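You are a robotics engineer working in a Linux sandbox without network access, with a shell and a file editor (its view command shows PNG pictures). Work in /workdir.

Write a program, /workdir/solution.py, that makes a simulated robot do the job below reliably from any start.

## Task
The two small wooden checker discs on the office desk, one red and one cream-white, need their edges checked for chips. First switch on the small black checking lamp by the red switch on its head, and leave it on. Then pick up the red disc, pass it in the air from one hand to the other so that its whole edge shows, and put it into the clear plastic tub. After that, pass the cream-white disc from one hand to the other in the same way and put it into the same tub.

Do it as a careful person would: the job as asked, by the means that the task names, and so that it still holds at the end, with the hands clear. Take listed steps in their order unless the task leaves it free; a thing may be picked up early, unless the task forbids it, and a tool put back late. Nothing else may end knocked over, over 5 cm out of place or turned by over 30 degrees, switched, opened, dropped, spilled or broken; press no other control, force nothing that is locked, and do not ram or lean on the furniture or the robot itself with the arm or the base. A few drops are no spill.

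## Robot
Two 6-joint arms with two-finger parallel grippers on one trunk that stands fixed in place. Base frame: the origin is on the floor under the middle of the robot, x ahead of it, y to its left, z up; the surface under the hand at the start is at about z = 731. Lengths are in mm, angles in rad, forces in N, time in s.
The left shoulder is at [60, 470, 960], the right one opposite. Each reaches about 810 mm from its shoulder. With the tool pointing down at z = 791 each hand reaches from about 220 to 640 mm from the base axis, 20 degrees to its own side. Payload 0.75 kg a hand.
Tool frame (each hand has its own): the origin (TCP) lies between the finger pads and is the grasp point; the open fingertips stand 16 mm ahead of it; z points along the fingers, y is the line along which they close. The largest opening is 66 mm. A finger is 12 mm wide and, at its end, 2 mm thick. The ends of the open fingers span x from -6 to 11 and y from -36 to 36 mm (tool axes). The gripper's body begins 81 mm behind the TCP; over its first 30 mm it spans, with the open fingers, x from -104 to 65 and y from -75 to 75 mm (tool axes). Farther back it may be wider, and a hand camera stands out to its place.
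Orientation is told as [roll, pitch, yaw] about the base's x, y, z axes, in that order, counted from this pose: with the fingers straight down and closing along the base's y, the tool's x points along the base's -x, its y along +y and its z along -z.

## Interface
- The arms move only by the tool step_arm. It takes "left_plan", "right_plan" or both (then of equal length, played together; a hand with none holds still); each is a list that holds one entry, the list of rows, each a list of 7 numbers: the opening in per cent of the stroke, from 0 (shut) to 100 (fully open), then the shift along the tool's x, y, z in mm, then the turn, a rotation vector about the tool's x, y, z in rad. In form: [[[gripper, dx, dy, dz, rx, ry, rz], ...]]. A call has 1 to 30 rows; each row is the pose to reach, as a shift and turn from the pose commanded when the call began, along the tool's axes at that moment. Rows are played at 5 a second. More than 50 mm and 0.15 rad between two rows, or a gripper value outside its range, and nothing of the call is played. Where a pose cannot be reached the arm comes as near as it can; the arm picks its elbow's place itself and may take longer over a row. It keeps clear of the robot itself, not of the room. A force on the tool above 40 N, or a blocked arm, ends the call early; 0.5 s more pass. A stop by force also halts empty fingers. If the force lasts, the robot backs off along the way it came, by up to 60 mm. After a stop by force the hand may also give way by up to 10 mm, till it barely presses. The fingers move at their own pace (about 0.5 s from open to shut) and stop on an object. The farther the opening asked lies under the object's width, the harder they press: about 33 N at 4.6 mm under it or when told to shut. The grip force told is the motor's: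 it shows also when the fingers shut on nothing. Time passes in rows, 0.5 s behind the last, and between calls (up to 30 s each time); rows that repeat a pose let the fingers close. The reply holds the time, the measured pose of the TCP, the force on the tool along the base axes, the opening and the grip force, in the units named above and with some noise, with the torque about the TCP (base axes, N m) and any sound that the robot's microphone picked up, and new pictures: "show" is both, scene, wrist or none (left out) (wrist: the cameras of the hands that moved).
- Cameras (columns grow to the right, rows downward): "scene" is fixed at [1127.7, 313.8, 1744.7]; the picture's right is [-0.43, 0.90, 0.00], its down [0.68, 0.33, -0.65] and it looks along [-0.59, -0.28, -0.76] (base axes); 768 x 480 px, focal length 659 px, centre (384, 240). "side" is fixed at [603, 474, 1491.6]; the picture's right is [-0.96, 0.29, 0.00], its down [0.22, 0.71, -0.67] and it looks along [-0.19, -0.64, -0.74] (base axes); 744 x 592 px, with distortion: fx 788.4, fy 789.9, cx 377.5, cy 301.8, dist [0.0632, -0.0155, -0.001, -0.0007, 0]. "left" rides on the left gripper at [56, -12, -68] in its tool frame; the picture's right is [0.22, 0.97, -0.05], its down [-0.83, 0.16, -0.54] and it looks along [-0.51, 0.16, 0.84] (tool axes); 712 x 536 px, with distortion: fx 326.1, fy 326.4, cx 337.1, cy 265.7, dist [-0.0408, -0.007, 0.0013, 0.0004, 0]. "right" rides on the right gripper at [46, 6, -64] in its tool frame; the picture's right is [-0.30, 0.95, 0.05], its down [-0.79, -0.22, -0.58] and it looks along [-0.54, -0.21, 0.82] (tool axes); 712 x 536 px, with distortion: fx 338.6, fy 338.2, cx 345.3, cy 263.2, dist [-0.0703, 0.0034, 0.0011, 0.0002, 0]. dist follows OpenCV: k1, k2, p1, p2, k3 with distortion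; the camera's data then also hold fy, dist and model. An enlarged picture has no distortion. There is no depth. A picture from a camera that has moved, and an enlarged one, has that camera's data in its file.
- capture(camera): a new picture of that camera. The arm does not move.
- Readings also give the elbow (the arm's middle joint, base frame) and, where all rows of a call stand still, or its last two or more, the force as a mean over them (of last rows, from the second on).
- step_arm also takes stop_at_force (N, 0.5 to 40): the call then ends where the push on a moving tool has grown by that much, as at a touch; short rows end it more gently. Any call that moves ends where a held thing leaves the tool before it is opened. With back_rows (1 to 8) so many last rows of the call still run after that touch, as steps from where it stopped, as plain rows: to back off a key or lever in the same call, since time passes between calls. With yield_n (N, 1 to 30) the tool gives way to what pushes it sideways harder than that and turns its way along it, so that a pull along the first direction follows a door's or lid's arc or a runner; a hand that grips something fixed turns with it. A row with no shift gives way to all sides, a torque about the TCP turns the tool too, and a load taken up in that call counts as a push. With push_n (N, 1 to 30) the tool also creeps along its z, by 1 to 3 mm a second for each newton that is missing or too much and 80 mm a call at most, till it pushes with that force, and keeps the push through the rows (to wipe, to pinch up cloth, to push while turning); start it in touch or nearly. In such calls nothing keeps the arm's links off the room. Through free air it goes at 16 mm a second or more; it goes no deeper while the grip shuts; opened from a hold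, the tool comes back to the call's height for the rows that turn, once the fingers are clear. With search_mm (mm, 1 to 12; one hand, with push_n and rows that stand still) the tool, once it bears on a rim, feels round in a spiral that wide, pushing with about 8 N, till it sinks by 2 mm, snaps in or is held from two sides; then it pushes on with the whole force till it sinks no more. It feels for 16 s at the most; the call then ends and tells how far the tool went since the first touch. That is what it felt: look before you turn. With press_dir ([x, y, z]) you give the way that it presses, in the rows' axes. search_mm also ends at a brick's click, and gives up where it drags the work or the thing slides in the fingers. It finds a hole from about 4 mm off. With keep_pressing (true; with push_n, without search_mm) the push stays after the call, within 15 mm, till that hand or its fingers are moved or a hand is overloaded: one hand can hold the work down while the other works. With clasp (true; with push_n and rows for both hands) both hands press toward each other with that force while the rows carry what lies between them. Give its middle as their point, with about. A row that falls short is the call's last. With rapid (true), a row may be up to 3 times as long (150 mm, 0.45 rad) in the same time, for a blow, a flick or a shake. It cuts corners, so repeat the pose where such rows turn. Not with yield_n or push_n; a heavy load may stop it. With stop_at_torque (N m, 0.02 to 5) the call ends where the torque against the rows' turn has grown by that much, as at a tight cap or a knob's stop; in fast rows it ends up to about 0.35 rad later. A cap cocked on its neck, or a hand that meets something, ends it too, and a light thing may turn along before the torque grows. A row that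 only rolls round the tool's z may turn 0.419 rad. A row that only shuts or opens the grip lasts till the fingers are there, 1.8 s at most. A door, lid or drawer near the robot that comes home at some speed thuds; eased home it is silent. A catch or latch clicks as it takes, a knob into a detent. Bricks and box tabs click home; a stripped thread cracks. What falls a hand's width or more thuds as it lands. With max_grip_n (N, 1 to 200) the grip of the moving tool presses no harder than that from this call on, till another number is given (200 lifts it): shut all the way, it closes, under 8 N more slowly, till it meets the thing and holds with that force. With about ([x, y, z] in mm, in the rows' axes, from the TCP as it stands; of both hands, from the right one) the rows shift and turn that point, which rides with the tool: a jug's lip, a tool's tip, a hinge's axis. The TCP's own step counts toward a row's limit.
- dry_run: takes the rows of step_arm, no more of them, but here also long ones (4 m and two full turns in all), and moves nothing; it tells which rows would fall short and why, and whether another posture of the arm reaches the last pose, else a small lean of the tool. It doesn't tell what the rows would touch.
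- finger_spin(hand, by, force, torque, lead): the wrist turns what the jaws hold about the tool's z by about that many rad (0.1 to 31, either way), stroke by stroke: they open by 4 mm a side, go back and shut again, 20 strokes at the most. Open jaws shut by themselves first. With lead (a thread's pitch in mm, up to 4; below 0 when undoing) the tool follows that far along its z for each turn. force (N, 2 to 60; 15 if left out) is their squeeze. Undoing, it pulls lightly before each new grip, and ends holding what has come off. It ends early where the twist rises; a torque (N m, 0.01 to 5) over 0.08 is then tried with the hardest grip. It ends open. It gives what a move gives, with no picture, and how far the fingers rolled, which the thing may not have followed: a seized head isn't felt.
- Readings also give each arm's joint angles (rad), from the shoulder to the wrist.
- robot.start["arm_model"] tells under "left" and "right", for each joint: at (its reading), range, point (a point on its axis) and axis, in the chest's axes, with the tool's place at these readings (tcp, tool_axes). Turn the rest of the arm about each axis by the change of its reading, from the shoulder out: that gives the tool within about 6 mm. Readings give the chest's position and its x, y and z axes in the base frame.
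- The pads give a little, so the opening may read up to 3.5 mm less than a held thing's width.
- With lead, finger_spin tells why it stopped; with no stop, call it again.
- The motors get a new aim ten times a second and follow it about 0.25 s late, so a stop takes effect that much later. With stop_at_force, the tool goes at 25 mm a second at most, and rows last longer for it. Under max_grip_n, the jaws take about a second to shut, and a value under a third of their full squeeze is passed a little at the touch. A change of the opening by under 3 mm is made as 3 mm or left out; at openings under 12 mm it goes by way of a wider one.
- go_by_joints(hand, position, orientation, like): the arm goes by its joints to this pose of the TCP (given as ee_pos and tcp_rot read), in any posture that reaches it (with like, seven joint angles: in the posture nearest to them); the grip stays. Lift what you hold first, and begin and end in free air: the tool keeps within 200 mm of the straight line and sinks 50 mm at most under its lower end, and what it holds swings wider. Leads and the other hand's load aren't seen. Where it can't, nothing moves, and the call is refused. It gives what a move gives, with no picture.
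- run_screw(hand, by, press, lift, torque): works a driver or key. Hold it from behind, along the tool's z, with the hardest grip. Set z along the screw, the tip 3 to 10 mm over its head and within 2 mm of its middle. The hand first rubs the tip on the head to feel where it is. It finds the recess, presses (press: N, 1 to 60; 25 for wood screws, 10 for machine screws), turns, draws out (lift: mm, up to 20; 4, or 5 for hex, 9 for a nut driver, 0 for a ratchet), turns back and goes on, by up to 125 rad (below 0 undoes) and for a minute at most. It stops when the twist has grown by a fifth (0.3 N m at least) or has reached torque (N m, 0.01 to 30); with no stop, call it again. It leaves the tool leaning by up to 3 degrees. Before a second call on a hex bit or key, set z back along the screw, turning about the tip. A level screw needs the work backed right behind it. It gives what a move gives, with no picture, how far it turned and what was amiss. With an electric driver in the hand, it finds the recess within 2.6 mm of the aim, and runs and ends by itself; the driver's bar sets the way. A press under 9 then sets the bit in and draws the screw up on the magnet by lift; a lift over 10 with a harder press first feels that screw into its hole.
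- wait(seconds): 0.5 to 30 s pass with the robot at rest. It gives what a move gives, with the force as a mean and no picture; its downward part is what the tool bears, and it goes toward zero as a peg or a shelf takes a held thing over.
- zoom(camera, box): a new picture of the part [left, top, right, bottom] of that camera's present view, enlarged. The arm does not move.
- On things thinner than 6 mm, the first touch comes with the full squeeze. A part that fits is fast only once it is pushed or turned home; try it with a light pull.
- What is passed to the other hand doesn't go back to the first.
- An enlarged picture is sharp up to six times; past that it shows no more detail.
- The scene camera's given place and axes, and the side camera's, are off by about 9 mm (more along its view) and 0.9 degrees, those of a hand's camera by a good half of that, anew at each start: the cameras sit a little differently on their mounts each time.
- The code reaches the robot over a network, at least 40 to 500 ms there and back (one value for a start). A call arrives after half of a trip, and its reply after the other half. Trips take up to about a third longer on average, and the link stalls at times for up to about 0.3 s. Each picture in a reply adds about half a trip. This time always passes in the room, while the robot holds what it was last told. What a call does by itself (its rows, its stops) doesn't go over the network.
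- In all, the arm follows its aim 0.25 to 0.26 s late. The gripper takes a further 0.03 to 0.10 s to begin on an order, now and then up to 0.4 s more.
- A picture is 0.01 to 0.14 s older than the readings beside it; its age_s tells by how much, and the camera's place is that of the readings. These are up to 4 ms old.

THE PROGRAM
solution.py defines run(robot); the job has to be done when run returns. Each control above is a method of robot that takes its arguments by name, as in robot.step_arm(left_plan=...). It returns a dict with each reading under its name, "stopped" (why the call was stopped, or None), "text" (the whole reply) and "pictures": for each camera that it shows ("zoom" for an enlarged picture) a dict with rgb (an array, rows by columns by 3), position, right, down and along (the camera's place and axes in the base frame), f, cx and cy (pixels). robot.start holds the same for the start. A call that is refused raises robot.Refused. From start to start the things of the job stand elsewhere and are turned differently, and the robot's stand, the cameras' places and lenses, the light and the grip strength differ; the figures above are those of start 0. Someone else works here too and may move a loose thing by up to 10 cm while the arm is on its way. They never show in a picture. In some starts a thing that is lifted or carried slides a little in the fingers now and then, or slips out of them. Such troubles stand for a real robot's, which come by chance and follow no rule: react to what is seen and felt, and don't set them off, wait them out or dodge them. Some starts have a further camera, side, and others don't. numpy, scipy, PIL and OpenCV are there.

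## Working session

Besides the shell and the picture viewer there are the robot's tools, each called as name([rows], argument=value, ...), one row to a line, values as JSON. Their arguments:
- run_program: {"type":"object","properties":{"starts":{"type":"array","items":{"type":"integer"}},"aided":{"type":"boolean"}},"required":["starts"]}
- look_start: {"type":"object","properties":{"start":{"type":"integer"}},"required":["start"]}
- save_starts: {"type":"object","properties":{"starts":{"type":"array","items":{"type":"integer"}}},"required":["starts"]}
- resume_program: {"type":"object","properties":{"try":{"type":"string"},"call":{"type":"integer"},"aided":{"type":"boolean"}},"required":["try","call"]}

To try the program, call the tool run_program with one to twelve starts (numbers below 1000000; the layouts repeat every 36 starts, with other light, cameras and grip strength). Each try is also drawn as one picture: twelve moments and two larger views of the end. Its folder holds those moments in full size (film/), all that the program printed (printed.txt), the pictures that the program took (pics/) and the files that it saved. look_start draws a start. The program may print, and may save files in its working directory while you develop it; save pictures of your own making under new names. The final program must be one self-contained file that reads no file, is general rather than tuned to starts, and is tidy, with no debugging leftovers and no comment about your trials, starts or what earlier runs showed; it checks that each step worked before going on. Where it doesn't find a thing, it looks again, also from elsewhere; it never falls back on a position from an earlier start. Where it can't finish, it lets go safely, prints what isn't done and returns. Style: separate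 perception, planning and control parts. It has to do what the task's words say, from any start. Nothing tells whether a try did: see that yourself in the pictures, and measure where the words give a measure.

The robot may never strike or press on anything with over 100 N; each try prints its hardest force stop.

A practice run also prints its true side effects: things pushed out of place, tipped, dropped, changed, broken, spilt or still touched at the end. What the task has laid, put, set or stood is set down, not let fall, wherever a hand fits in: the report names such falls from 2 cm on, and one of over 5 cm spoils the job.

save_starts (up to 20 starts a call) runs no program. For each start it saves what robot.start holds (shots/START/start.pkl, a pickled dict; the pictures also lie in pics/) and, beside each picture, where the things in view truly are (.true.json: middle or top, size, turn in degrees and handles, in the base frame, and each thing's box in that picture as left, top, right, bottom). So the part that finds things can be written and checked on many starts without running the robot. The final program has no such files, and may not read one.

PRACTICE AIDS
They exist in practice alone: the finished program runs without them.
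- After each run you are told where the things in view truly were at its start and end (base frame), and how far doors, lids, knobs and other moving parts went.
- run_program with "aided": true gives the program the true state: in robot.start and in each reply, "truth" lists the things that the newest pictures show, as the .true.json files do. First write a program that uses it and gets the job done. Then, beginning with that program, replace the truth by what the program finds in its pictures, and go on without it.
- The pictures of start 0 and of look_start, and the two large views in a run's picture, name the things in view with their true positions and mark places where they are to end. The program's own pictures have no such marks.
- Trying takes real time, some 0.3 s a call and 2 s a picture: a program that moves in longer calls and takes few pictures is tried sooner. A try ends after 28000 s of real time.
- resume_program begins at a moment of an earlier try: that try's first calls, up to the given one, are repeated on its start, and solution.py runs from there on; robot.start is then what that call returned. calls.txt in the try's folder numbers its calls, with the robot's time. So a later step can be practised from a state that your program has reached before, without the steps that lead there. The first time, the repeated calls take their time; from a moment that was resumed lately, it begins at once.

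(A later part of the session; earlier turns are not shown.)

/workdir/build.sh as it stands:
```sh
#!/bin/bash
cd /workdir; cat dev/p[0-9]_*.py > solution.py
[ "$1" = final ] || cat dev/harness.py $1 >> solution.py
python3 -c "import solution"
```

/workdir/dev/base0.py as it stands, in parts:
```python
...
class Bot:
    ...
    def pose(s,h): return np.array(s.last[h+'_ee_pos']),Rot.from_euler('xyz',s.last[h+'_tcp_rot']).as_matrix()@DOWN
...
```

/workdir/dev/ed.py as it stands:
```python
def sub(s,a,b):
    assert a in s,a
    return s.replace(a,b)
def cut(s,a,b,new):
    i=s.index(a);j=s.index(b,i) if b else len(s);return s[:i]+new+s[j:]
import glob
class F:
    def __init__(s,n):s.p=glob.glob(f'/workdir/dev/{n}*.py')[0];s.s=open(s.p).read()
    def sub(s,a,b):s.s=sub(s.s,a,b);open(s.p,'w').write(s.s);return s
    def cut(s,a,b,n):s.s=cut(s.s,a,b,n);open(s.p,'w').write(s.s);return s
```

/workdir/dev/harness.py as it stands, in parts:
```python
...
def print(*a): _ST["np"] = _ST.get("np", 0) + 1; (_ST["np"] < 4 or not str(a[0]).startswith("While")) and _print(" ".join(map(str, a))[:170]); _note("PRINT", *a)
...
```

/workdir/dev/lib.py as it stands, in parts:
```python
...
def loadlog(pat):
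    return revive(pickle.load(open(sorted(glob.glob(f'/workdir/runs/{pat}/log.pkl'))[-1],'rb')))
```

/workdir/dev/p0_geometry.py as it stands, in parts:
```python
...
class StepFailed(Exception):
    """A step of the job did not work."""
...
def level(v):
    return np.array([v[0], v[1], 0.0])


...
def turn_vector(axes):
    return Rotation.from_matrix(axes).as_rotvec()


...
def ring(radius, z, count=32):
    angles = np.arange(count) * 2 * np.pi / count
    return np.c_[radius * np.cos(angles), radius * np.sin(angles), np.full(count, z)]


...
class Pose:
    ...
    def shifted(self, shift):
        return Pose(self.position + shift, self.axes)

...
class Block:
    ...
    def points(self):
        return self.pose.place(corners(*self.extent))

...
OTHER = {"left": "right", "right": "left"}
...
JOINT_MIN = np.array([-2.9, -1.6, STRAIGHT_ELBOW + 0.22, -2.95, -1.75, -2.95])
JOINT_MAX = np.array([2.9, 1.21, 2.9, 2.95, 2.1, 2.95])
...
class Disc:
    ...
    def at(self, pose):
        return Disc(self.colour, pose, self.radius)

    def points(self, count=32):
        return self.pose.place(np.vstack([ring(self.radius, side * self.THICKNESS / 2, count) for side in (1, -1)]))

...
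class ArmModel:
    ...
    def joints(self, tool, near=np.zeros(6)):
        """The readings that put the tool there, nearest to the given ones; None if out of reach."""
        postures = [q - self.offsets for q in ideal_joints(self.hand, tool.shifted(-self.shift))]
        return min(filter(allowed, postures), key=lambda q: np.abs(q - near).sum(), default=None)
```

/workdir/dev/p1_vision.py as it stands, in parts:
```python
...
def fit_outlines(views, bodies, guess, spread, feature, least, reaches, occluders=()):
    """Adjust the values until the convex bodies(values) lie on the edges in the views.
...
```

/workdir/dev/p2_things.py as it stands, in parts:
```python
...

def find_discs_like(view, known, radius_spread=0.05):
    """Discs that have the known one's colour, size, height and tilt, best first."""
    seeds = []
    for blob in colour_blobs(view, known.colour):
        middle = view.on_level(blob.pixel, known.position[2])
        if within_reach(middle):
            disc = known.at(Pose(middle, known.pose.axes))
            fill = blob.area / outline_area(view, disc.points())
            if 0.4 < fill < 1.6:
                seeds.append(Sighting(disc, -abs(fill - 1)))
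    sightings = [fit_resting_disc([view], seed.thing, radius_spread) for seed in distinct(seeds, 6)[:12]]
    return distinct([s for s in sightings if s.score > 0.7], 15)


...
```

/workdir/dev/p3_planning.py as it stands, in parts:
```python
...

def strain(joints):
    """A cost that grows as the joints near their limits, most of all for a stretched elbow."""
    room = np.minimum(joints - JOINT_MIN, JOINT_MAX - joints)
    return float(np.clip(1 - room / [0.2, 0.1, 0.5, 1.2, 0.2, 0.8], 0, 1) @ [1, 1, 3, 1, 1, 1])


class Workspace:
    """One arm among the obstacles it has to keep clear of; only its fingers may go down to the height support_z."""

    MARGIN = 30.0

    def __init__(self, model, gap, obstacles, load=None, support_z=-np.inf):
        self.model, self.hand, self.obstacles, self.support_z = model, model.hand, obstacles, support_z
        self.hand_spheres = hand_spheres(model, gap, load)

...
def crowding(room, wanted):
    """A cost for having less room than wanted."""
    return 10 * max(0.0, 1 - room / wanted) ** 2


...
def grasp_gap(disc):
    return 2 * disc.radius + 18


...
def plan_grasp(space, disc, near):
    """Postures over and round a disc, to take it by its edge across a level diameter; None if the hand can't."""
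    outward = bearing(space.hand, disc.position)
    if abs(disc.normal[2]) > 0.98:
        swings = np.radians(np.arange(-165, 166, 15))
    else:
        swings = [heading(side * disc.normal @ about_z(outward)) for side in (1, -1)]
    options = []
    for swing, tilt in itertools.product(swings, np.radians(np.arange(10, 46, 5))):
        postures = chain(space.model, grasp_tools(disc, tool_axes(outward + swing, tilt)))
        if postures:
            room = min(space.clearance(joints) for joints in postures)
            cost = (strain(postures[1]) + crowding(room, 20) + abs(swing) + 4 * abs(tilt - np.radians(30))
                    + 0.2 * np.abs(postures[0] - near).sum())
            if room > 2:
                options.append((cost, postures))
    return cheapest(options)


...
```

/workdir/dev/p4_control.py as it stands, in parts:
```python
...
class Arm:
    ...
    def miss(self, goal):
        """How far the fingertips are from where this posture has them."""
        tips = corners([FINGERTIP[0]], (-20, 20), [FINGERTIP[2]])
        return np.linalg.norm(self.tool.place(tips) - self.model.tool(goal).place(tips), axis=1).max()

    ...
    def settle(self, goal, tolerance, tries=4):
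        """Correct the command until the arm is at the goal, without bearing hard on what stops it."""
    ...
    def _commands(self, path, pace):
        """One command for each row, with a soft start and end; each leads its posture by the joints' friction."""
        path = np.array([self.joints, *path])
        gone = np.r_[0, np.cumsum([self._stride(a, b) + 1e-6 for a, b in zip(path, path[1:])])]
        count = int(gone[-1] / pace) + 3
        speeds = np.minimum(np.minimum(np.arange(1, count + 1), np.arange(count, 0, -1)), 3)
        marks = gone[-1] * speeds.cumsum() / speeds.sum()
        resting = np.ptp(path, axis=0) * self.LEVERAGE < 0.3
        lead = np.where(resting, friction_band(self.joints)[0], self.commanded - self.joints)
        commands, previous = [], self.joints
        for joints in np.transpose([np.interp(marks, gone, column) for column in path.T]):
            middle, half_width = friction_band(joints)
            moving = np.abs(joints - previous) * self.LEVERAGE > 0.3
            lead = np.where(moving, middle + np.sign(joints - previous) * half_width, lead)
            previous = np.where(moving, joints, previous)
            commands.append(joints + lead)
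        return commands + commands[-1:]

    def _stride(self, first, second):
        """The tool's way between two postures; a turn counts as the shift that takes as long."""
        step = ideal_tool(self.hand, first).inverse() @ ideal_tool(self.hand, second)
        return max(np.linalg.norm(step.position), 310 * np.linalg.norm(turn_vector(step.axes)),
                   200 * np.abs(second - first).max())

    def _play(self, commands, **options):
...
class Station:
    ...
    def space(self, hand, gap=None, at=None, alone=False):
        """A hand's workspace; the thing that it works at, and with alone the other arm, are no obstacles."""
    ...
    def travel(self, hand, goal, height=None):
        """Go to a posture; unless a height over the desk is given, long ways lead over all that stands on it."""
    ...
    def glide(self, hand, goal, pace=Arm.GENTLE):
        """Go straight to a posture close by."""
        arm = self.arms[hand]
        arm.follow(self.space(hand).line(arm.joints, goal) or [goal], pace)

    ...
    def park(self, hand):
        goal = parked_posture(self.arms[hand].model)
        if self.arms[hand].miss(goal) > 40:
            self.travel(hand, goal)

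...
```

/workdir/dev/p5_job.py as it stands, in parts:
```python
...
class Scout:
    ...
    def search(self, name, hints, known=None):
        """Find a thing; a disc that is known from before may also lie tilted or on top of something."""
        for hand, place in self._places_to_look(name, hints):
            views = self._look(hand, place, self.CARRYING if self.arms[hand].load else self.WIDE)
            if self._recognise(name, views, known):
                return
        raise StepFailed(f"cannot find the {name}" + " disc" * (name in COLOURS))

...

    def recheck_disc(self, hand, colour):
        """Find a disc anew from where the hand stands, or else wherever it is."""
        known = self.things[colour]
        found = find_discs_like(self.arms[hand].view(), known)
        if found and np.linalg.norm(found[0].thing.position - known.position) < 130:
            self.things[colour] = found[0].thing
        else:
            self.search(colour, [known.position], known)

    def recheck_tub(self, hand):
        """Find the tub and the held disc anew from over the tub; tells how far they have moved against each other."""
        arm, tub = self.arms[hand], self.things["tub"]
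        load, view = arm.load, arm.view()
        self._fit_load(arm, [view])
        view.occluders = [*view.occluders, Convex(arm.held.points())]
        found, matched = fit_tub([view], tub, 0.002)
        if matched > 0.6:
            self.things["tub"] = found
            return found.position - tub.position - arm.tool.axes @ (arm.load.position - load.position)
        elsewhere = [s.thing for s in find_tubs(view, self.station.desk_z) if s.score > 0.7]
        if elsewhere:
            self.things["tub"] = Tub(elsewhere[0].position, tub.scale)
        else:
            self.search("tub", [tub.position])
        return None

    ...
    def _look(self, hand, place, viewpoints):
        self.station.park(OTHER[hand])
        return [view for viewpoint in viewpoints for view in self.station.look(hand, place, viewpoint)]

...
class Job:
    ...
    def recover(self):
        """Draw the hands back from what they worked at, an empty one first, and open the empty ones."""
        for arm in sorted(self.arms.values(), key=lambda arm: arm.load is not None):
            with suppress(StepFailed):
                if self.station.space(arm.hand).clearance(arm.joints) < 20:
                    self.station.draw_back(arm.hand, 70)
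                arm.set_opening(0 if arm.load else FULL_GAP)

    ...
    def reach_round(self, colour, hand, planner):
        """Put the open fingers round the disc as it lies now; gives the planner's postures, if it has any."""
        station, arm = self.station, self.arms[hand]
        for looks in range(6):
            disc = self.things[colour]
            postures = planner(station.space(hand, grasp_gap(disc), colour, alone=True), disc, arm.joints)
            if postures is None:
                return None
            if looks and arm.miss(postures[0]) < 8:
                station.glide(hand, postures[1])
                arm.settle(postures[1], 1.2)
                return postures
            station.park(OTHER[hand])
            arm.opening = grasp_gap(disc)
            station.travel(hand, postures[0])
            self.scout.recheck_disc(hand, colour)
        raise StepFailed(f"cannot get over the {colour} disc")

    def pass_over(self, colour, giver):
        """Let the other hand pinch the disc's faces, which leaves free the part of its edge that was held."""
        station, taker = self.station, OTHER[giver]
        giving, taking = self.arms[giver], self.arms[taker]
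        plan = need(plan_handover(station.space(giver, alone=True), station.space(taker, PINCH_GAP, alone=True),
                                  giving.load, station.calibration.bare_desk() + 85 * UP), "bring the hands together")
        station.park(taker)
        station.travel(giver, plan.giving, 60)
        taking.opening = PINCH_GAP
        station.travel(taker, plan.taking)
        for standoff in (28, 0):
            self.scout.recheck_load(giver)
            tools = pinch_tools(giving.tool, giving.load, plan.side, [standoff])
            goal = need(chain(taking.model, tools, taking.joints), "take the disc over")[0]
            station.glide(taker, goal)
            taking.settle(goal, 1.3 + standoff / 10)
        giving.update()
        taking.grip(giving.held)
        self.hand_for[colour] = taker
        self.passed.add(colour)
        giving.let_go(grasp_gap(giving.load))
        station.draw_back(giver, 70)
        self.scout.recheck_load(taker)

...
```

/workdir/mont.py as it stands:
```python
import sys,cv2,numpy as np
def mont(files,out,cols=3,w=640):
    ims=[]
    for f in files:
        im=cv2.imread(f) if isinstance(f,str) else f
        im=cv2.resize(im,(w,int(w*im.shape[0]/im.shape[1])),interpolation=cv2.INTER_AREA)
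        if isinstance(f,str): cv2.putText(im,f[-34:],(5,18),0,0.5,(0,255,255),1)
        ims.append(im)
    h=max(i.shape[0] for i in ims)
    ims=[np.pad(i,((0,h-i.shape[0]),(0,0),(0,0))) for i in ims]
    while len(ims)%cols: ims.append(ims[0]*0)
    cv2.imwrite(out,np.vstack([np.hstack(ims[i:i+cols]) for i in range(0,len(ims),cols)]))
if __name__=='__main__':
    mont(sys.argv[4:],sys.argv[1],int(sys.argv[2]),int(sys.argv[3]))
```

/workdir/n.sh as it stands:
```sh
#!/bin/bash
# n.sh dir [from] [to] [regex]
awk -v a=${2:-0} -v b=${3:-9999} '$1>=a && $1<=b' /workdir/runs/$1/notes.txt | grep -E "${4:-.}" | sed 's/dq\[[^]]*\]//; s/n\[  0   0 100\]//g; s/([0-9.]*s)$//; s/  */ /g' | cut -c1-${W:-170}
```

```bash
cd /workdir && cat > /tmp/e.py <<'E'
exec(open('dev/ed.py').read())
F('p3').cut('def strain(joints):','class Workspace:','''def strain(joints):
    """A cost that grows as the joints near their limits, and as the elbow or the wrist gets straight."""
    room = np.r_[np.minimum(joints - JOINT_MIN, JOINT_MAX - joints), abs(joints[4])]
    return float(np.clip(1 - room / [0.2, 0.1, 0.5, 1.2, 0.2, 0.8, 0.25], 0, 1) @ [1, 1, 3, 1, 1, 1, 2.5])


''').sub('''            cost = (strain(postures[1]) + crowding(room, 20) + abs(swing) + 4 * abs(tilt - np.radians(30))
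''','''            cost = (max(map(strain, postures)) + crowding(room, 20) + abs(swing) + 4 * abs(tilt - np.radians(30))
''')
F('p4').sub('''[self._stride(a, b) + 1e-6 for a, b in zip(path, path[1:])])]''','''[max(self._stride(a, b), 200 * np.abs(b - a).max(), 1e-6)
                                   for a, b in zip(path, path[1:])])]''').sub('''        return max(np.linalg.norm(step.position), 310 * np.linalg.norm(turn_vector(step.axes)),
                   200 * np.abs(second - first).max())
''','''        return max(np.linalg.norm(step.position), 310 * np.linalg.norm(turn_vector(step.axes)))
''')
F('p2').sub('''def find_discs_like(view, known''','''def confirm_disc(view, known):
    """The disc where its outline shows close to the known place, even if glare hides its colour; else None."""
    def resting(values):
        return known.at(known.pose.shifted(level(values)))

    fit = fit_outlines([view], lambda values: [resting(values).points()], (0, 0), (3, 3), "any", 0.15, (4, 2, 1))
    return resting(fit.values) if fit.visible > 0.6 and fit.matched > 0.85 else None


def find_discs_like(view, known''')
F('p5').cut('    def recheck_disc(self','    def recheck_tub','''    def recheck_disc(self, hand, colour):
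        """Find a disc anew from where the hand stands, or else wherever it is; tells how far off it was."""
        known, view = self.things[colour], self.arms[hand].view()
        near = [s.thing for s in find_discs_like(view, known) if np.linalg.norm(s.thing.position - known.position) < 130]
        found = near[0] if near else confirm_disc(view, known)
        if found:
            self.things[colour] = found
        else:
            self.search(colour, [known.position], known)
        return np.linalg.norm(self.things[colour].position - known.position)

''').cut('        station, arm = self.station, self.arms[hand]\n        for looks in range(6):','    def pass_over','''        station, arm, confirmed = self.station, self.arms[hand], False
        for _ in range(6):
            disc = self.things[colour]
            postures = planner(station.space(hand, grasp_gap(disc), colour, alone=True), disc, arm.joints)
            if postures is None:
                return None
            if not confirmed or arm.miss(postures[0]) > 8:
                station.park(OTHER[hand])
                arm.opening = grasp_gap(disc)
                station.travel(hand, postures[0])
            if confirmed:
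                station.glide(hand, postures[1])
                arm.settle(postures[1], 1.2)
                return postures
            confirmed = self.scout.recheck_disc(hand, colour) < 7
        raise StepFailed(f"cannot get over the {colour} disc")

''').sub('''            station.park(OTHER[hand])
            over, down =''','''            with suppress(StepFailed):
                station.park(OTHER[hand])
            over, down =''')
E
python3 /tmp/e.py && ./build.sh && cat > /tmp/a.py <<'E'
exec(open('dev/lib.py').read())
import glob
L=loadlog('017_start13')
v,known=L[49][2]
print(confirm_disc(v,known).position)
# false confirmations / true confirmations on close views
for d in ['017_start10','017_start11','017_start15','017_start16','017_start18','016_start8']:
    L=loadlog(d)
    for n,c,a,k,r,T in L:
        if n=='find_discs_like' and len(a)==2 and r:
            v,known=a
            f=confirm_disc(v,known)
            false=sum(confirm_disc(v,known.at(known.pose.shifted(s))) is not None for s in np.vstack([ring(12,0,8),ring(25,0,8),ring(45,0,8)]))
            print(d,known.colour,None if f is None else f.position-r[0].thing.position,false)
E
python3 /tmp/a.py
```

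```text
Traceback (most recent call last):
  File "/tmp/a.py", line 5, in <module>
    print(confirm_disc(v,known).position)
          ^^^^^^^^^^^^^^^^^^^^^^^^^^^^^^
AttributeError: 'NoneType' object has no attribute 'position'
```

```bash
cd /workdir && cat > /tmp/a.py <<'E'
exec(open('dev/lib.py').read())
import glob
def conf(view,known,least,reaches):
    def resting(values):
        return known.at(known.pose.shifted(level(values)))
    fit = fit_outlines([view], lambda values: [resting(values).points()], (0, 0), (3, 3), "any", least, reaches)
    return fit
items=[loadlog('017_start13')[49][2]]
for d in ['017_start10','017_start11','017_start15','017_start16','017_start18','016_start8']:
    items+=[a for n,c,a,k,r,T in loadlog(d) if n=='find_discs_like' and len(a)==2 and r]
pickle.dump(0,open('/tmp/x.pkl','wb'))
for v,known in items:
    out=[]
    for least in (0.07,0.1,0.15):
        f=conf(v,known,least,(4,2,1))
        false=max((lambda f:f.matched*(f.visible>.6)*(np.linalg.norm(f.values+s[:2])>4))(conf(v,known.at(known.pose.shifted(s)),least,(4,2,1))) for s in np.vstack([ring(12,0,6),ring(25,0,6),ring(45,0,6)]))
        out.append('%s v%.2f m%.2f false%.2f'%(f.values,f.visible,f.matched,false))
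    print(known.colour,*out)
E
python3 /tmp/a.py
```

```text
red [-0.2   2.23] v1.00 m0.85 false0.92 [-0.2   2.24] v1.00 m0.85 false0.88 [-0.2   2.24] v1.00 m0.83 false0.81
red [-1.71 -0.27] v1.00 m1.00 false0.54 [-1.71 -0.27] v1.00 m1.00 false0.52 [-1.71 -0.27] v1.00 m1.00 false0.50
white [ 0.24 -2.27] v1.00 m1.00 false0.54 [ 0.24 -2.27] v1.00 m1.00 false0.54 [ 0.32 -2.6 ] v1.00 m0.90 false0.54
red [ 0.11 -0.54] v1.00 m1.00 false0.71 [ 0.11 -0.54] v1.00 m1.00 false0.56 [ 0.11 -0.54] v1.00 m1.00 false0.58
white [ 0.9  -0.13] v1.00 m0.98 false0.58 [ 0.9  -0.13] v1.00 m0.98 false0.50 [ 0.9  -0.16] v1.00 m0.96 false0.44
red [ 1.34 -2.13] v1.00 m1.00 false0.58 [ 1.34 -2.13] v1.00 m1.00 false0.58 [ 1.34 -2.13] v1.00 m1.00 false0.56
white [ 0.52 -0.68] v1.00 m1.00 false0.54 [ 0.52 -0.68] v1.00 m1.00 false0.54 [ 0.52 -0.68] v1.00 m1.00 false0.54
red [1.39 0.77] v1.00 m1.00 false0.56 [1.39 0.77] v1.00 m1.00 false0.54 [1.39 0.77] v1.00 m1.00 false0.54
white [-0.01 -0.37] v1.00 m1.00 false0.81 [-0.01 -0.37] v1.00 m1.00 false0.56 [-0.01 -0.37] v1.00 m1.00 false0.54
red [0.46 0.42] v1.00 m1.00 false0.58 [0.46 0.42] v1.00 m1.00 false0.58 [0.46 0.42] v1.00 m1.00 false0.58
white [ 0.3  -0.41] v1.00 m1.00 false0.60 [ 0.3  -0.41] v1.00 m1.00 false0.56 [ 0.3  -0.41] v1.00 m1.00 false0.46
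white [5.22 3.99] v1.00 m0.38 false1.00 [4.86 3.62] v1.00 m0.29 false1.00 [6.98 6.57] v1.00 m0.75 false1.00
white [ 0.12 -0.17] v1.00 m1.00 false0.54 [ 0.12 -0.17] v1.00 m1.00 false0.54 [ 0.12 -0.17] v1.00 m1.00 false0.54
red [-0.9  -0.52] v1.00 m1.00 false0.58 [-0.9  -0.52] v1.00 m1.00 false0.58 [-0.9  -0.52] v1.00 m1.00 false0.58
white [0.1  0.89] v1.00 m1.00 false0.44 [0.1  0.89] v1.00 m1.00 false0.48 [0.1  0.89] v1.00 m1.00 false0.44
white [1.03 0.72] v1.00 m1.00 false0.62 [1.03 0.72] v1.00 m1.00 false0.50 [1.03 0.72] v1.00 m1.00 false0.33
white [-2.7   4.49] v1.00 m0.42 false1.00 [-2.68  4.48] v1.00 m0.35 false1.00 [-4.77  7.59] v1.00 m0.92 false1.00
white [-0.13 -0.75] v1.00 m1.00 false0.56 [-0.13 -0.75] v1.00 m1.00 false0.56 [-0.13 -0.75] v1.00 m1.00 false0.31
white [0.77 5.46] v1.00 m0.44 false1.00 [0.11 5.34] v1.00 m0.35 false1.00 [0.49 9.18] v1.00 m1.00 false1.00
white [-0.12  0.01] v1.00 m1.00 false0.52 [-0.12  0.01] v1.00 m1.00 false0.48 [-0.12  0.01] v1.00 m1.00 false0.31
white [4.48 5.43] v1.00 m0.46 false1.00 [4.82 5.68] v1.00 m0.50 false1.00 [5.5  7.81] v1.00 m0.90 false1.00
white [-1.17 -0.49] v1.00 m1.00 false0.62 [-1.17 -0.49] v1.00 m1.00 false0.54 [-1.17 -0.49] v1.00 m1.00 false0.50
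```

```bash
cd /workdir && cat > /tmp/e.py <<'E'
exec(open('dev/ed.py').read())
F('p2').cut('def confirm_disc','def find_discs_like','')
F('p5').cut('        known, view = self.things[colour], self.arms[hand].view()','        else:\n            self.search(colour, [known','''        known = self.things[colour]
        found = find_discs_like(self.arms[hand].view(), known)
        if found and np.linalg.norm(found[0].thing.position - known.position) < 130:
            self.things[colour] = found[0].thing
''')
E
python3 /tmp/e.py && ./build.sh
```

```text
(no output)
```

run_program(starts=[12,13,20,22,23,24,26,27])

```text
start 12: the program ran to its end; ended at 324 s after 118 calls; force stops 0; side effects: none; picture: runs/018_start12/film.png
truly, at the start (base frame, mm): bill lamp switch middle [622.0, -62.0, 878.0], turned to -25.0 degrees (shut -25.0, open 25.0); checker middle [402.0, -52.0, 737.0], turned 143.0 degrees; clear deli tub middle [640.0, 168.0, 767.0], turned -158.0 degrees; checker middle [408.0, -180.0, 737.0], turned 34.0 degrees
truly, at the end (base frame, mm): bill lamp switch middle [622.0, -62.0, 890.0], turned to 25.0 degrees (shut -25.0, open 25.0); checker middle [648.0, 168.0, 741.0], turned 41.0 degrees; clear deli tub middle [638.0, 167.0, 767.0], turned -158.0 degrees; checker middle [662.0, 156.0, 748.0], turned 163.0 degrees; top right spares cabinet drawer middle [593.0, -636.0, 980.0], slid to 0.0 (shut 0.0, open 125.0); rubber foot middle [579.0, -622.0, 898.0], turned -106.0 degrees; second right spares cabinet drawer middle [593.0, -636.0, 907.0], slid to 0.0 (shut 0.0, open 125.0)
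truly, parts that move: bill lamp switch turns from -25 (shut) to 25 (open) degrees: -25 at the start, -25 to 25 on the way, 25 at the end; top office desk drawer slides from 0 (shut) to 525 (open) mm: 0 at the start, 0 to 0 on the way, 0 at the end; third second spares cabinet drawer slides from 0 (shut) to 125 (open) mm: 0 at the start, 0 to 0 on the way, 0 at the end; top right spares cabinet drawer slides from 0 (shut) to 125 (open) mm: 0 at the start, 0 to 0 on the way, 0 at the end; second right spares cabinet drawer slides from 0 (shut) to 125 (open) mm: 0 at the start, 0 to 0 on the way, 0 at the end; top third spares cabinet drawer slides from 0 (shut) to 125 (open) mm: 0 at the start, 0 to 0 on the way, 0 at the end; desk phone nine key slides from 0 (shut) to 2 (open) mm: -0 at the start, -0 to -0 on the way, -0 at the end; desk phone zero key slides from 0 (shut) to 2 (open) mm: -0 at the start, -0 to -0 on the way, -0 at the end
The lamp is on and both discs are in the tub.
calls 118 clock 323.4

start 13: the program ran to its end; ended at 286 s after 127 calls; force stops 0; side effects: none; picture: runs/018_start13/film.png
truly, at the start (base frame, mm): bill lamp switch middle [621.0, -71.0, 885.0], turned to -25.0 degrees (shut -25.0, open 25.0); checker middle [298.0, -127.0, 744.0], turned -86.0 degrees; clear deli tub middle [673.0, 173.0, 773.0], turned -132.0 degrees; checker middle [562.0, -206.0, 744.0], turned -44.0 degrees; top office desk drawer middle [421.0, -318.0, 609.0], slid to 0.0 (shut 0.0, open 525.0)
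truly, at the end (base frame, mm): bill lamp switch middle [621.0, -71.0, 897.0], turned to 25.0 degrees (shut -25.0, open 25.0); checker middle [693.0, 155.0, 759.0], turned 51.0 degrees; clear deli tub middle [671.0, 176.0, 773.0], turned -132.0 degrees; checker middle [693.0, 182.0, 759.0], turned 160.0 degrees; rubber foot middle [576.0, -630.0, 905.0], turned -106.0 degrees; top right spares cabinet drawer middle [589.0, -645.0, 987.0], slid to 0.0 (shut 0.0, open 125.0); second right spares cabinet drawer middle [589.0, -645.0, 914.0], slid to 0.0 (shut 0.0, open 125.0); top third spares cabinet drawer middle [660.0, -579.0, 987.0], slid to 0.0 (shut 0.0, open 125.0)
truly, parts that move: bill lamp switch turns from -25 (shut) to 25 (open) degrees: -25 at the start, -25 to 25 on the way, 25 at the end; top office desk drawer slides from 0 (shut) to 525 (open) mm: 0 at the start, 0 to 0 on the way, 0 at the end; top second spares cabinet drawer slides from 0 (shut) to 125 (open) mm: 0 at the start, 0 to 0 on the way, 0 at the end; second second spares cabinet drawer slides from 0 (shut) to 125 (open) mm: 0 at the start, 0 to 0 on the way, 0 at the end; second third spares cabinet drawer slides from 0 (shut) to 125 (open) mm: 0 at the start, 0 to 0 on the way, 0 at the end; top left spares cabinet drawer slides from 0 (shut) to 125 (open) mm: 0 at the start, 0 to 0 on the way, 0 at the end; second left spares cabinet drawer slides from 0 (shut) to 125 (open) mm: 0 at the start, 0 to 0 on the way, 0 at the end; third second spares cabinet drawer slides from 0 (shut) to 125 (open) mm: 0 at the start, 0 to 0 on the way, 0 at the end
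The lamp is on and both discs are in the tub.
calls 127 clock 285.7

start 20: the program ran to its end; ended at 328 s after 132 calls; force stops 0; side effects: none; picture: runs/018_start20/film.png
truly, at the start (base frame, mm): bill lamp switch middle [602.0, -102.0, 882.0], turned to -25.0 degrees (shut -25.0, open 25.0); checker middle [314.0, -110.0, 740.0], turned -123.0 degrees; clear deli tub middle [613.0, 96.0, 768.0], turned 76.0 degrees; checker middle [525.0, -194.0, 740.0], turned -49.0 degrees
truly, at the end (base frame, mm): bill lamp switch middle [602.0, -102.0, 893.0], turned to 25.0 degrees (shut -25.0, open 25.0); checker middle [635.0, 95.0, 755.0], turned -111.0 degrees; clear deli tub middle [610.0, 99.0, 768.0], turned 76.0 degrees; checker middle [609.0, 81.0, 755.0], turned 159.0 degrees; spare knob middle [609.0, -580.0, 978.0], turned -161.0 degrees; top right spares cabinet drawer middle [565.0, -676.0, 983.0], slid to 0.0 (shut 0.0, open 125.0); rubber foot middle [552.0, -661.0, 901.0], turned -106.0 degrees; top third spares cabinet drawer middle [637.0, -610.0, 983.0], slid to 0.0 (shut 0.0, open 125.0); second right spares cabinet drawer middle [565.0, -676.0, 910.0], slid to 0.0 (shut 0.0, open 125.0)
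truly, parts that move: bill lamp switch turns from -25 (shut) to 25 (open) degrees: -25 at the start, -25 to 25 on the way, 25 at the end; top office desk drawer slides from 0 (shut) to 525 (open) mm: 0 at the start, 0 to 0 on the way, 0 at the end; top second spares cabinet drawer slides from 0 (shut) to 125 (open) mm: 0 at the start, 0 to 0 on the way, 0 at the end; top left spares cabinet drawer slides from 0 (shut) to 125 (open) mm: 0 at the start, 0 to 0 on the way, 0 at the end; second second spares cabinet drawer slides from 0 (shut) to 125 (open) mm: 0 at the start, 0 to 0 on the way, 0 at the end; second left spares cabinet drawer slides from 0 (shut) to 125 (open) mm: 0 at the start, 0 to 0 on the way, 0 at the end; top third spares cabinet drawer slides from 0 (shut) to 125 (open) mm: 0 at the start, 0 to 0 on the way, 0 at the end; third second spares cabinet drawer slides from 0 (shut) to 125 (open) mm: 0 at the start, 0 to 0 on the way, 0 at the end
The lamp is on and both discs are in the tub.
calls 132 clock 327.5

start 22: the program ran to its end; ended at 295 s after 128 calls; force stops 0; side effects: none; picture: runs/018_start22/film.png
truly, at the start (base frame, mm): bill lamp switch middle [574.0, -13.0, 880.0], turned to -25.0 degrees (shut -25.0, open 25.0); checker middle [482.0, -172.0, 738.0], turned -35.0 degrees; clear deli tub middle [550.0, 199.0, 767.0], turned -56.0 degrees; checker middle [391.0, -31.0, 738.0], turned 130.0 degrees
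truly, at the end (base frame, mm): bill lamp switch middle [574.0, -13.0, 892.0], turned to 25.0 degrees (shut -25.0, open 25.0); checker middle [560.0, 175.0, 753.0], turned -152.0 degrees; clear deli tub middle [550.0, 199.0, 767.0], turned -56.0 degrees; checker middle [581.0, 197.0, 753.0], turned -73.0 degrees; spare knob middle [638.0, -503.0, 976.0], turned -135.0 degrees; top right spares cabinet drawer middle [616.0, -587.0, 982.0], slid to 0.0 (shut 0.0, open 125.0); rubber foot middle [600.0, -574.0, 899.0], turned 81.0 degrees; second right spares cabinet drawer middle [616.0, -587.0, 909.0], slid to 0.0 (shut 0.0, open 125.0); top third spares cabinet drawer middle [678.0, -512.0, 982.0], slid to 0.0 (shut 0.0, open 125.0); spare knob middle [679.0, -514.0, 976.0], turned -97.0 degrees; second third spares cabinet drawer middle [678.0, -512.0, 909.0], slid to 0.0 (shut 0.0, open 125.0)
truly, parts that move: bill lamp switch turns from -25 (shut) to 25 (open) degrees: -25 at the start, -25 to 25 on the way, 25 at the end; top office desk drawer slides from 0 (shut) to 525 (open) mm: 0 at the start, 0 to 0 on the way, 0 at the end; second second spares cabinet drawer slides from 0 (shut) to 125 (open) mm: 0 at the start, 0 to 0 on the way, 0 at the end; top second spares cabinet drawer slides from 0 (shut) to 125 (open) mm: 0 at the start, 0 to 0 on the way, 0 at the end; second third spares cabinet drawer slides from 0 (shut) to 125 (open) mm: 0 at the start, 0 to 0 on the way, 0 at the end; top third spares cabinet drawer slides from 0 (shut) to 125 (open) mm: 0 at the start, 0 to 0 on the way, 0 at the end; third second spares cabinet drawer slides from 0 (shut) to 125 (open) mm: 0 at the start, 0 to 0 on the way, 0 at the end; second left spares cabinet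 drawer slides from 0 (shut) to 125 (open) mm: 0 at the start, 0 to 0 on the way, 0 at the end
The lamp is on and both discs are in the tub.
calls 128 clock 294.9

start 23: the program ran to its end; ended at 274 s after 124 calls; force stops 0; side effects: none; picture: runs/018_start23/film.png
truly, at the start (base frame, mm): bill lamp switch middle [582.0, -82.0, 879.0], turned to -25.0 degrees (shut -25.0, open 25.0); checker middle [330.0, -308.0, 737.0], turned 53.0 degrees; clear deli tub middle [568.0, 119.0, 767.0], turned 129.0 degrees; checker middle [468.0, -135.0, 737.0], turned -159.0 degrees
truly, at the end (base frame, mm): bill lamp switch middle [582.0, -82.0, 891.0], turned to 25.0 degrees (shut -25.0, open 25.0); checker middle [573.0, 103.0, 741.0], turned 135.0 degrees; clear deli tub middle [568.0, 119.0, 767.0], turned 129.0 degrees; checker middle [597.0, 118.0, 752.0], turned -93.0 degrees; top right spares cabinet drawer middle [563.0, -657.0, 980.0], slid to 0.0 (shut 0.0, open 125.0); rubber foot middle [549.0, -643.0, 898.0], turned -105.0 degrees; top third spares cabinet drawer middle [632.0, -589.0, 980.0], slid to 0.0 (shut 0.0, open 125.0); second right spares cabinet drawer middle [563.0, -657.0, 907.0], slid to 0.0 (shut 0.0, open 125.0); second third spares cabinet drawer middle [632.0, -589.0, 907.0], slid to 0.0 (shut 0.0, open 125.0)
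truly, parts that move: bill lamp switch turns from -25 (shut) to 25 (open) degrees: -25 at the start, -25 to 25 on the way, 25 at the end; top office desk drawer slides from 0 (shut) to 525 (open) mm: 0 at the start, 0 to 0 on the way, 0 at the end; second second spares cabinet drawer slides from 0 (shut) to 125 (open) mm: 0 at the start, 0 to 0 on the way, 0 at the end; top second spares cabinet drawer slides from 0 (shut) to 125 (open) mm: 0 at the start, 0 to 0 on the way, 0 at the end; second third spares cabinet drawer slides from 0 (shut) to 125 (open) mm: 0 at the start, 0 to 0 on the way, 0 at the end; third second spares cabinet drawer slides from 0 (shut) to 125 (open) mm: 0 at the start, 0 to 0 on the way, 0 at the end; top third spares cabinet drawer slides from 0 (shut) to 125 (open) mm: 0 at the start, 0 to 0 on the way, 0 at the end; second left spares cabinet drawer slides from 0 (shut) to 125 (open) mm: 0 at the start, 0 to 0 on the way, 0 at the end
The lamp is on and both discs are in the tub.
calls 124 clock 274.1

start 24: the program ran to its end; ended at 321 s after 153 calls; force stops 3, the hardest at 56 N; side effects: none; picture: runs/018_start24/film.png
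truly, at the start (base frame, mm): bill lamp switch middle [531.0, -115.0, 873.0], turned to -25.0 degrees (shut -25.0, open 25.0); checker middle [278.0, -332.0, 732.0], turned 27.0 degrees; clear deli tub middle [717.0, 244.0, 761.0], turned -156.0 degrees; checker middle [475.0, -153.0, 732.0], turned 179.0 degrees; spare knob middle [548.0, -593.0, 969.0], turned -160.0 degrees; hose fitting middle [687.0, -458.0, 898.0], turned -75.0 degrees; top second spares cabinet drawer middle [646.0, -555.0, 975.0], slid to 0.0 (shut 0.0, open 125.0)
truly, at the end (base frame, mm): bill lamp switch middle [531.0, -115.0, 885.0], turned to 25.0 degrees (shut -25.0, open 25.0); checker middle [730.0, 237.0, 735.0], turned -60.0 degrees; clear deli tub middle [717.0, 244.0, 761.0], turned -156.0 degrees; checker middle [696.0, 250.0, 735.0], turned 39.0 degrees; spare knob middle [548.0, -593.0, 969.0], turned -160.0 degrees; top third spares cabinet drawer middle [576.0, -622.0, 975.0], slid to 0.0 (shut 0.0, open 125.0); top right spares cabinet drawer middle [506.0, -689.0, 975.0], slid to 0.0 (shut 0.0, open 125.0); spare knob middle [577.0, -624.0, 969.0], turned -104.0 degrees; rubber foot middle [492.0, -675.0, 892.0], turned -105.0 degrees; second third spares cabinet drawer middle [576.0, -622.0, 902.0], slid to 0.0 (shut 0.0, open 125.0); top second spares cabinet drawer middle [646.0, -555.0, 975.0], slid to 0.0 (shut 0.0, open 125.0); second right spares cabinet drawer middle [506.0, -689.0, 902.0], slid to 0.0 (shut 0.0, open 125.0); second second spares cabinet drawer middle [646.0, -555.0, 902.0], slid to 0.0 (shut 0.0, open 125.0); tap washer middle [562.0, -608.0, 813.0], turned 150.0 degrees; rubber foot middle [522.0, -706.0, 892.0], turned 13.0 degrees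; third third spares cabinet drawer middle [576.0, -622.0, 829.0], slid to 0.0 (shut 0.0, open 125.0)
truly, parts that move: bill lamp switch turns from -25 (shut) to 25 (open) degrees: -25 at the start, -25 to 25 on the way, 25 at the end; top second spares cabinet drawer slides from 0 (shut) to 125 (open) mm: 0 at the start, 0 to 0 on the way, 0 at the end; top office desk drawer slides from 0 (shut) to 525 (open) mm: 0 at the start, 0 to 0 on the way, 0 at the end; second second spares cabinet drawer slides from 0 (shut) to 125 (open) mm: 0 at the start, 0 to 0 on the way, 0 at the end; second third spares cabinet drawer slides from 0 (shut) to 125 (open) mm: 0 at the start, 0 to 0 on the way, 0 at the end; top third spares cabinet drawer slides from 0 (shut) to 125 (open) mm: 0 at the start, 0 to 0 on the way, 0 at the end; third second spares cabinet drawer slides from 0 (shut) to 125 (open) mm: 0 at the start, 0 to 0 on the way, 0 at the end; second left spares cabinet drawer slides from 0 (shut) to 125 (open) mm: 0 at the start, 0 to 0 on the way, 0 at the end
While passing the red disc over and into the tub: the right hand missed the red disc
While passing the red disc over and into the tub: the right hand missed the red disc
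The lamp is on and both discs are in the tub.
calls 153 clock 320.7

start 26: the program ran to its end; ended at 277 s after 125 calls; force stops 0; side effects: none; picture: runs/018_start26/film.png
truly, at the start (base frame, mm): bill lamp switch middle [534.0, -100.0, 877.0], turned to -25.0 degrees (shut -25.0, open 25.0); checker middle [316.0, -203.0, 735.0], turned 67.0 degrees; clear deli tub middle [706.0, 267.0, 766.0], turned -45.0 degrees; checker middle [336.0, -135.0, 735.0], turned 1.0 degrees; hose fitting middle [693.0, -446.0, 903.0], turned -68.0 degrees; top office desk drawer middle [345.0, -356.0, 600.0], slid to 0.0 (shut 0.0, open 525.0)
truly, at the end (base frame, mm): bill lamp switch middle [534.0, -100.0, 889.0], turned to 25.0 degrees (shut -25.0, open 25.0); checker middle [716.0, 294.0, 751.0], turned 41.0 degrees; clear deli tub middle [707.0, 268.0, 766.0], turned -44.0 degrees; checker middle [718.0, 263.0, 739.0], turned 114.0 degrees; top third spares cabinet drawer middle [596.0, -605.0, 979.0], slid to 0.0 (shut 0.0, open 125.0); top right spares cabinet drawer middle [528.0, -675.0, 979.0], slid to 0.0 (shut 0.0, open 125.0); rubber foot middle [514.0, -661.0, 897.0], turned 77.0 degrees; spare knob middle [598.0, -607.0, 974.0], turned -102.0 degrees; second third spares cabinet drawer middle [596.0, -605.0, 906.0], slid to 0.0 (shut 0.0, open 125.0); second right spares cabinet drawer middle [528.0, -675.0, 906.0], slid to 0.0 (shut 0.0, open 125.0); top second spares cabinet drawer middle [664.0, -536.0, 979.0], slid to 0.0 (shut 0.0, open 125.0); tap washer middle [582.0, -591.0, 818.0], turned 152.0 degrees; second second spares cabinet drawer middle [664.0, -536.0, 906.0], slid to 0.0 (shut 0.0, open 125.0);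 hose fitting middle [693.0, -446.0, 903.0], turned -68.0 degrees
truly, parts that move: bill lamp switch turns from -25 (shut) to 25 (open) degrees: -25 at the start, -25 to 25 on the way, 25 at the end; top office desk drawer slides from 0 (shut) to 525 (open) mm: 0 at the start, 0 to 0 on the way, 0 at the end; top left spares cabinet drawer slides from 0 (shut) to 125 (open) mm: 0 at the start, 0 to 0 on the way, 0 at the end; top second spares cabinet drawer slides from 0 (shut) to 125 (open) mm: 0 at the start, 0 to 0 on the way, 0 at the end; second left spares cabinet drawer slides from 0 (shut) to 125 (open) mm: 0 at the start, 0 to 0 on the way, 0 at the end; second second spares cabinet drawer slides from 0 (shut) to 125 (open) mm: 0 at the start, 0 to 0 on the way, 0 at the end; top third spares cabinet drawer slides from 0 (shut) to 125 (open) mm: 0 at the start, 0 to 0 on the way, 0 at the end; third left spares cabinet drawer slides from 0 (shut) to 125 (open) mm: 0 at the start, 0 to 0 on the way, 0 at the end
The lamp is on and both discs are in the tub.
calls 125 clock 277.1

start 27: the program ran to its end; ended at 328 s after 129 calls; force stops 0; side effects: none; picture: runs/018_start27/film.png
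truly, at the start (base frame, mm): bill lamp switch middle [577.0, -72.0, 872.0], turned to -25.0 degrees (shut -25.0, open 25.0); checker middle [332.0, -303.0, 730.0], turned 99.0 degrees; clear deli tub middle [708.0, 290.0, 758.0], turned 11.0 degrees; checker middle [556.0, -136.0, 730.0], turned -37.0 degrees
truly, at the end (base frame, mm): bill lamp switch middle [577.0, -72.0, 883.0], turned to 25.0 degrees (shut -25.0, open 25.0); checker middle [733.0, 281.0, 745.0], turned 39.0 degrees; clear deli tub middle [706.0, 291.0, 758.0], turned 12.0 degrees; checker middle [721.0, 284.0, 745.0], turned 63.0 degrees; spare knob middle [616.0, -549.0, 968.0], turned -157.0 degrees; top right spares cabinet drawer middle [579.0, -647.0, 973.0], slid to 0.0 (shut 0.0, open 125.0); rubber foot middle [564.0, -633.0, 891.0], turned -103.0 degrees; top third spares cabinet drawer middle [646.0, -577.0, 973.0], slid to 0.0 (shut 0.0, open 125.0); second right spares cabinet drawer middle [579.0, -647.0, 900.0], slid to 0.0 (shut 0.0, open 125.0)
truly, parts that move: bill lamp switch turns from -25 (shut) to 25 (open) degrees: -25 at the start, -25 to 25 on the way, 25 at the end; top office desk drawer slides from 0 (shut) to 525 (open) mm: 0 at the start, 0 to 0 on the way, 0 at the end; second second spares cabinet drawer slides from 0 (shut) to 125 (open) mm: 0 at the start, 0 to 0 on the way, 0 at the end; top second spares cabinet drawer slides from 0 (shut) to 125 (open) mm: 0 at the start, 0 to 0 on the way, 0 at the end; top left spares cabinet drawer slides from 0 (shut) to 125 (open) mm: 0 at the start, 0 to 0 on the way, 0 at the end; top third spares cabinet drawer slides from 0 (shut) to 125 (open) mm: 0 at the start, 0 to 0 on the way, 0 at the end; second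 left spares cabinet drawer slides from 0 (shut) to 125 (open) mm: 0 at the start, 0 to 0 on the way, 0 at the end; second third spares cabinet drawer slides from 0 (shut) to 125 (open) mm: 0 at the start, 0 to 0 on the way, 0 at the end
The lamp is on and both discs are in the tub.
calls 129 clock 327.6
```

```bash
cd /workdir && W=220 ./n.sh 018_start24 45 85 | grep -v '> re' | head -60; grep survey runs/018_start24/notes.txt
```

```text
 45 95.1 follow left miss 1.2 d[-0.7 0.1 1. ] tip[496.4 -75.7 125.9] F[-10 12 6]
 46 95.9 #47 fit_lamp 0.81 lamp [ 544.8 -125.3 877.7] f135.9 a26.5 
 46 95.9 > attempt passing the red disc over and into the tub
 46 95.9 > move_disc red
 46 95.9 > pick_up red right
 46 95.9 #48 plan_grasp q[ 9 25 141 -120 -34 27] 
 47 101.1 follow left miss 0.9 d[-0.5 -0. -0.8] tip[280.1 363.4 301.9] F[ 2 -3 -8]
 48 106.7 follow right miss 1.4 d[ 0.5 -0.5 1.1] tip[ 286.5 -350.3 38.7] F[-1 2 5]
 49 107.6 #49 find_discs_like [0.96 red [ 279.5 -330.5 731.8] r17.2 ] 
 49 107.6 #50 plan_grasp q[ 9 25 141 -120 -34 27] 
 50 110.4 follow right miss 3.2 d[ 2.7 -0.5 1.5] tip[ 281.6 -329.1 4.3] F[-8 -7 17]
 54 114.5 settle right miss 3.1 d[ 2.5 -0.8 1.4] tip[ 281.4 -329.4 4.2] F[ 4 -8 16]
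 55 115.3 !! stopped in row 1 (right hand): the force on the tool passed its limit at 56 N (the readings are from after the stop); the commanded pose is now the measured one | 
 57 118.2 set_opening right 52.3 -> 52.5
 57 118.2 PRINT While passing the red disc over and into the tub: the right hand missed the red disc
 58 119.8 set_opening left 66.0 -> 65.9
 59 122.4 follow right miss 2.4 d[ 1.6 -0.7 1.5] tip[ 290. -362.7 66.4] F[ 0 1 -11]
 60 124.2 set_opening right 66.0 -> 65.9
 60 124.2 > move_disc red
 60 124.2 > pick_up red right
 60 124.2 #51 plan_grasp q[ 9 25 141 -120 -34 27] 
 61 125.8 follow right miss 2.1 d[ 0.9 -1.5 1.2] tip[ 285.8 -349.1 38.7] F[ 3 -2 7]
 62 126.6 #52 find_discs_like [0.73 red [ 277.6 -329.9 731.8] r17.2 ] 
 62 126.6 #53 plan_grasp q[ 9 25 141 -120 -34 26] 
 63 129.5 follow right miss 2.0 d[ 1. -1.1 1.2] tip[ 277.9 -329.1 4. ] F[-10 -7 14]
 67 133.5 settle right miss 2.0 d[ 1.3 -0.8 1.2] tip[ 278.3 -328.7 4. ] F[-14 -17 26]
 68 134.4 !! stopped in row 1 (right hand): the force on the tool passed its limit at 54 N (the readings are from after the stop); the commanded pose is now the measured one | 
 70 137.4 set_opening right 52.4 -> 51.0
 70 137.4 PRINT While passing the red disc over and into the tub: the right hand missed the red disc
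 71 139.1 set_opening left 66.0 -> 65.9
 72 141.7 follow right miss 2.2 d[ 1.8 -0.2 1.2] tip[ 287.6 -361.5 66. ] F[ -1 1 -11]
 73 143.5 set_opening right 66.0 -> 65.4
 73 143.5 > move_disc red
 73 143.5 > pick_up red right
 73 143.5 #54 plan_grasp q[ 9 25 141 -120 -34 26] 
 74 145.1 follow right miss 1.6 d[ 0.3 -1.1 1.1] tip[ 283.4 -348.1 38.6] F[ 4 -1 6]
 75 145.9 #55 find_discs_like [0.85 red [ 278. -328.5 731.8] r17.2 ] 
 75 145.9 #56 plan_grasp q[ 10 25 141 -120 -34 26] 
 76 148.7 follow right miss 2.7 d[ 2.1 -0.1 1.6] tip[ 279.4 -326.7 4.4] F[-8 -5 13]
 80 152.8 settle right miss 2.5 d[ 1.9 -0.7 1.1] tip[ 279.3 -327.3 4. ] F[-1 -7 19]
 81 153.6 !! stopped in row 1 (right hand): the force on the tool passed its limit at 40 N (the readings are from after the stop); the commanded pose is now the measured one | 
 83 156.9 follow right miss 3.3 d[ 2.9 -0.9 1.2] tip[ 283. -334.8 63.2] F[ -2 2 -12]
 83 156.9 > pass_over red right
 83 156.9 #57 plan_handover [ 15 40 99 -111 -67 44] [ 54 44 80 102 17 -17] 
 84 160.6 follow right miss 1.6 d[1.2 0.6 0.7] tip[ 421. -178.6 85.7] F[-13 -5 5]
 85 165.3 follow left miss 14.4 d[ -5.9 0.3 -13.1] tip[ 394.3 -115.7 110.8] F[-6 12 7]
  2   1.7 > survey
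 24  44.2   survey #8 {'left': 857, 'right': 843} desk 727.3
```

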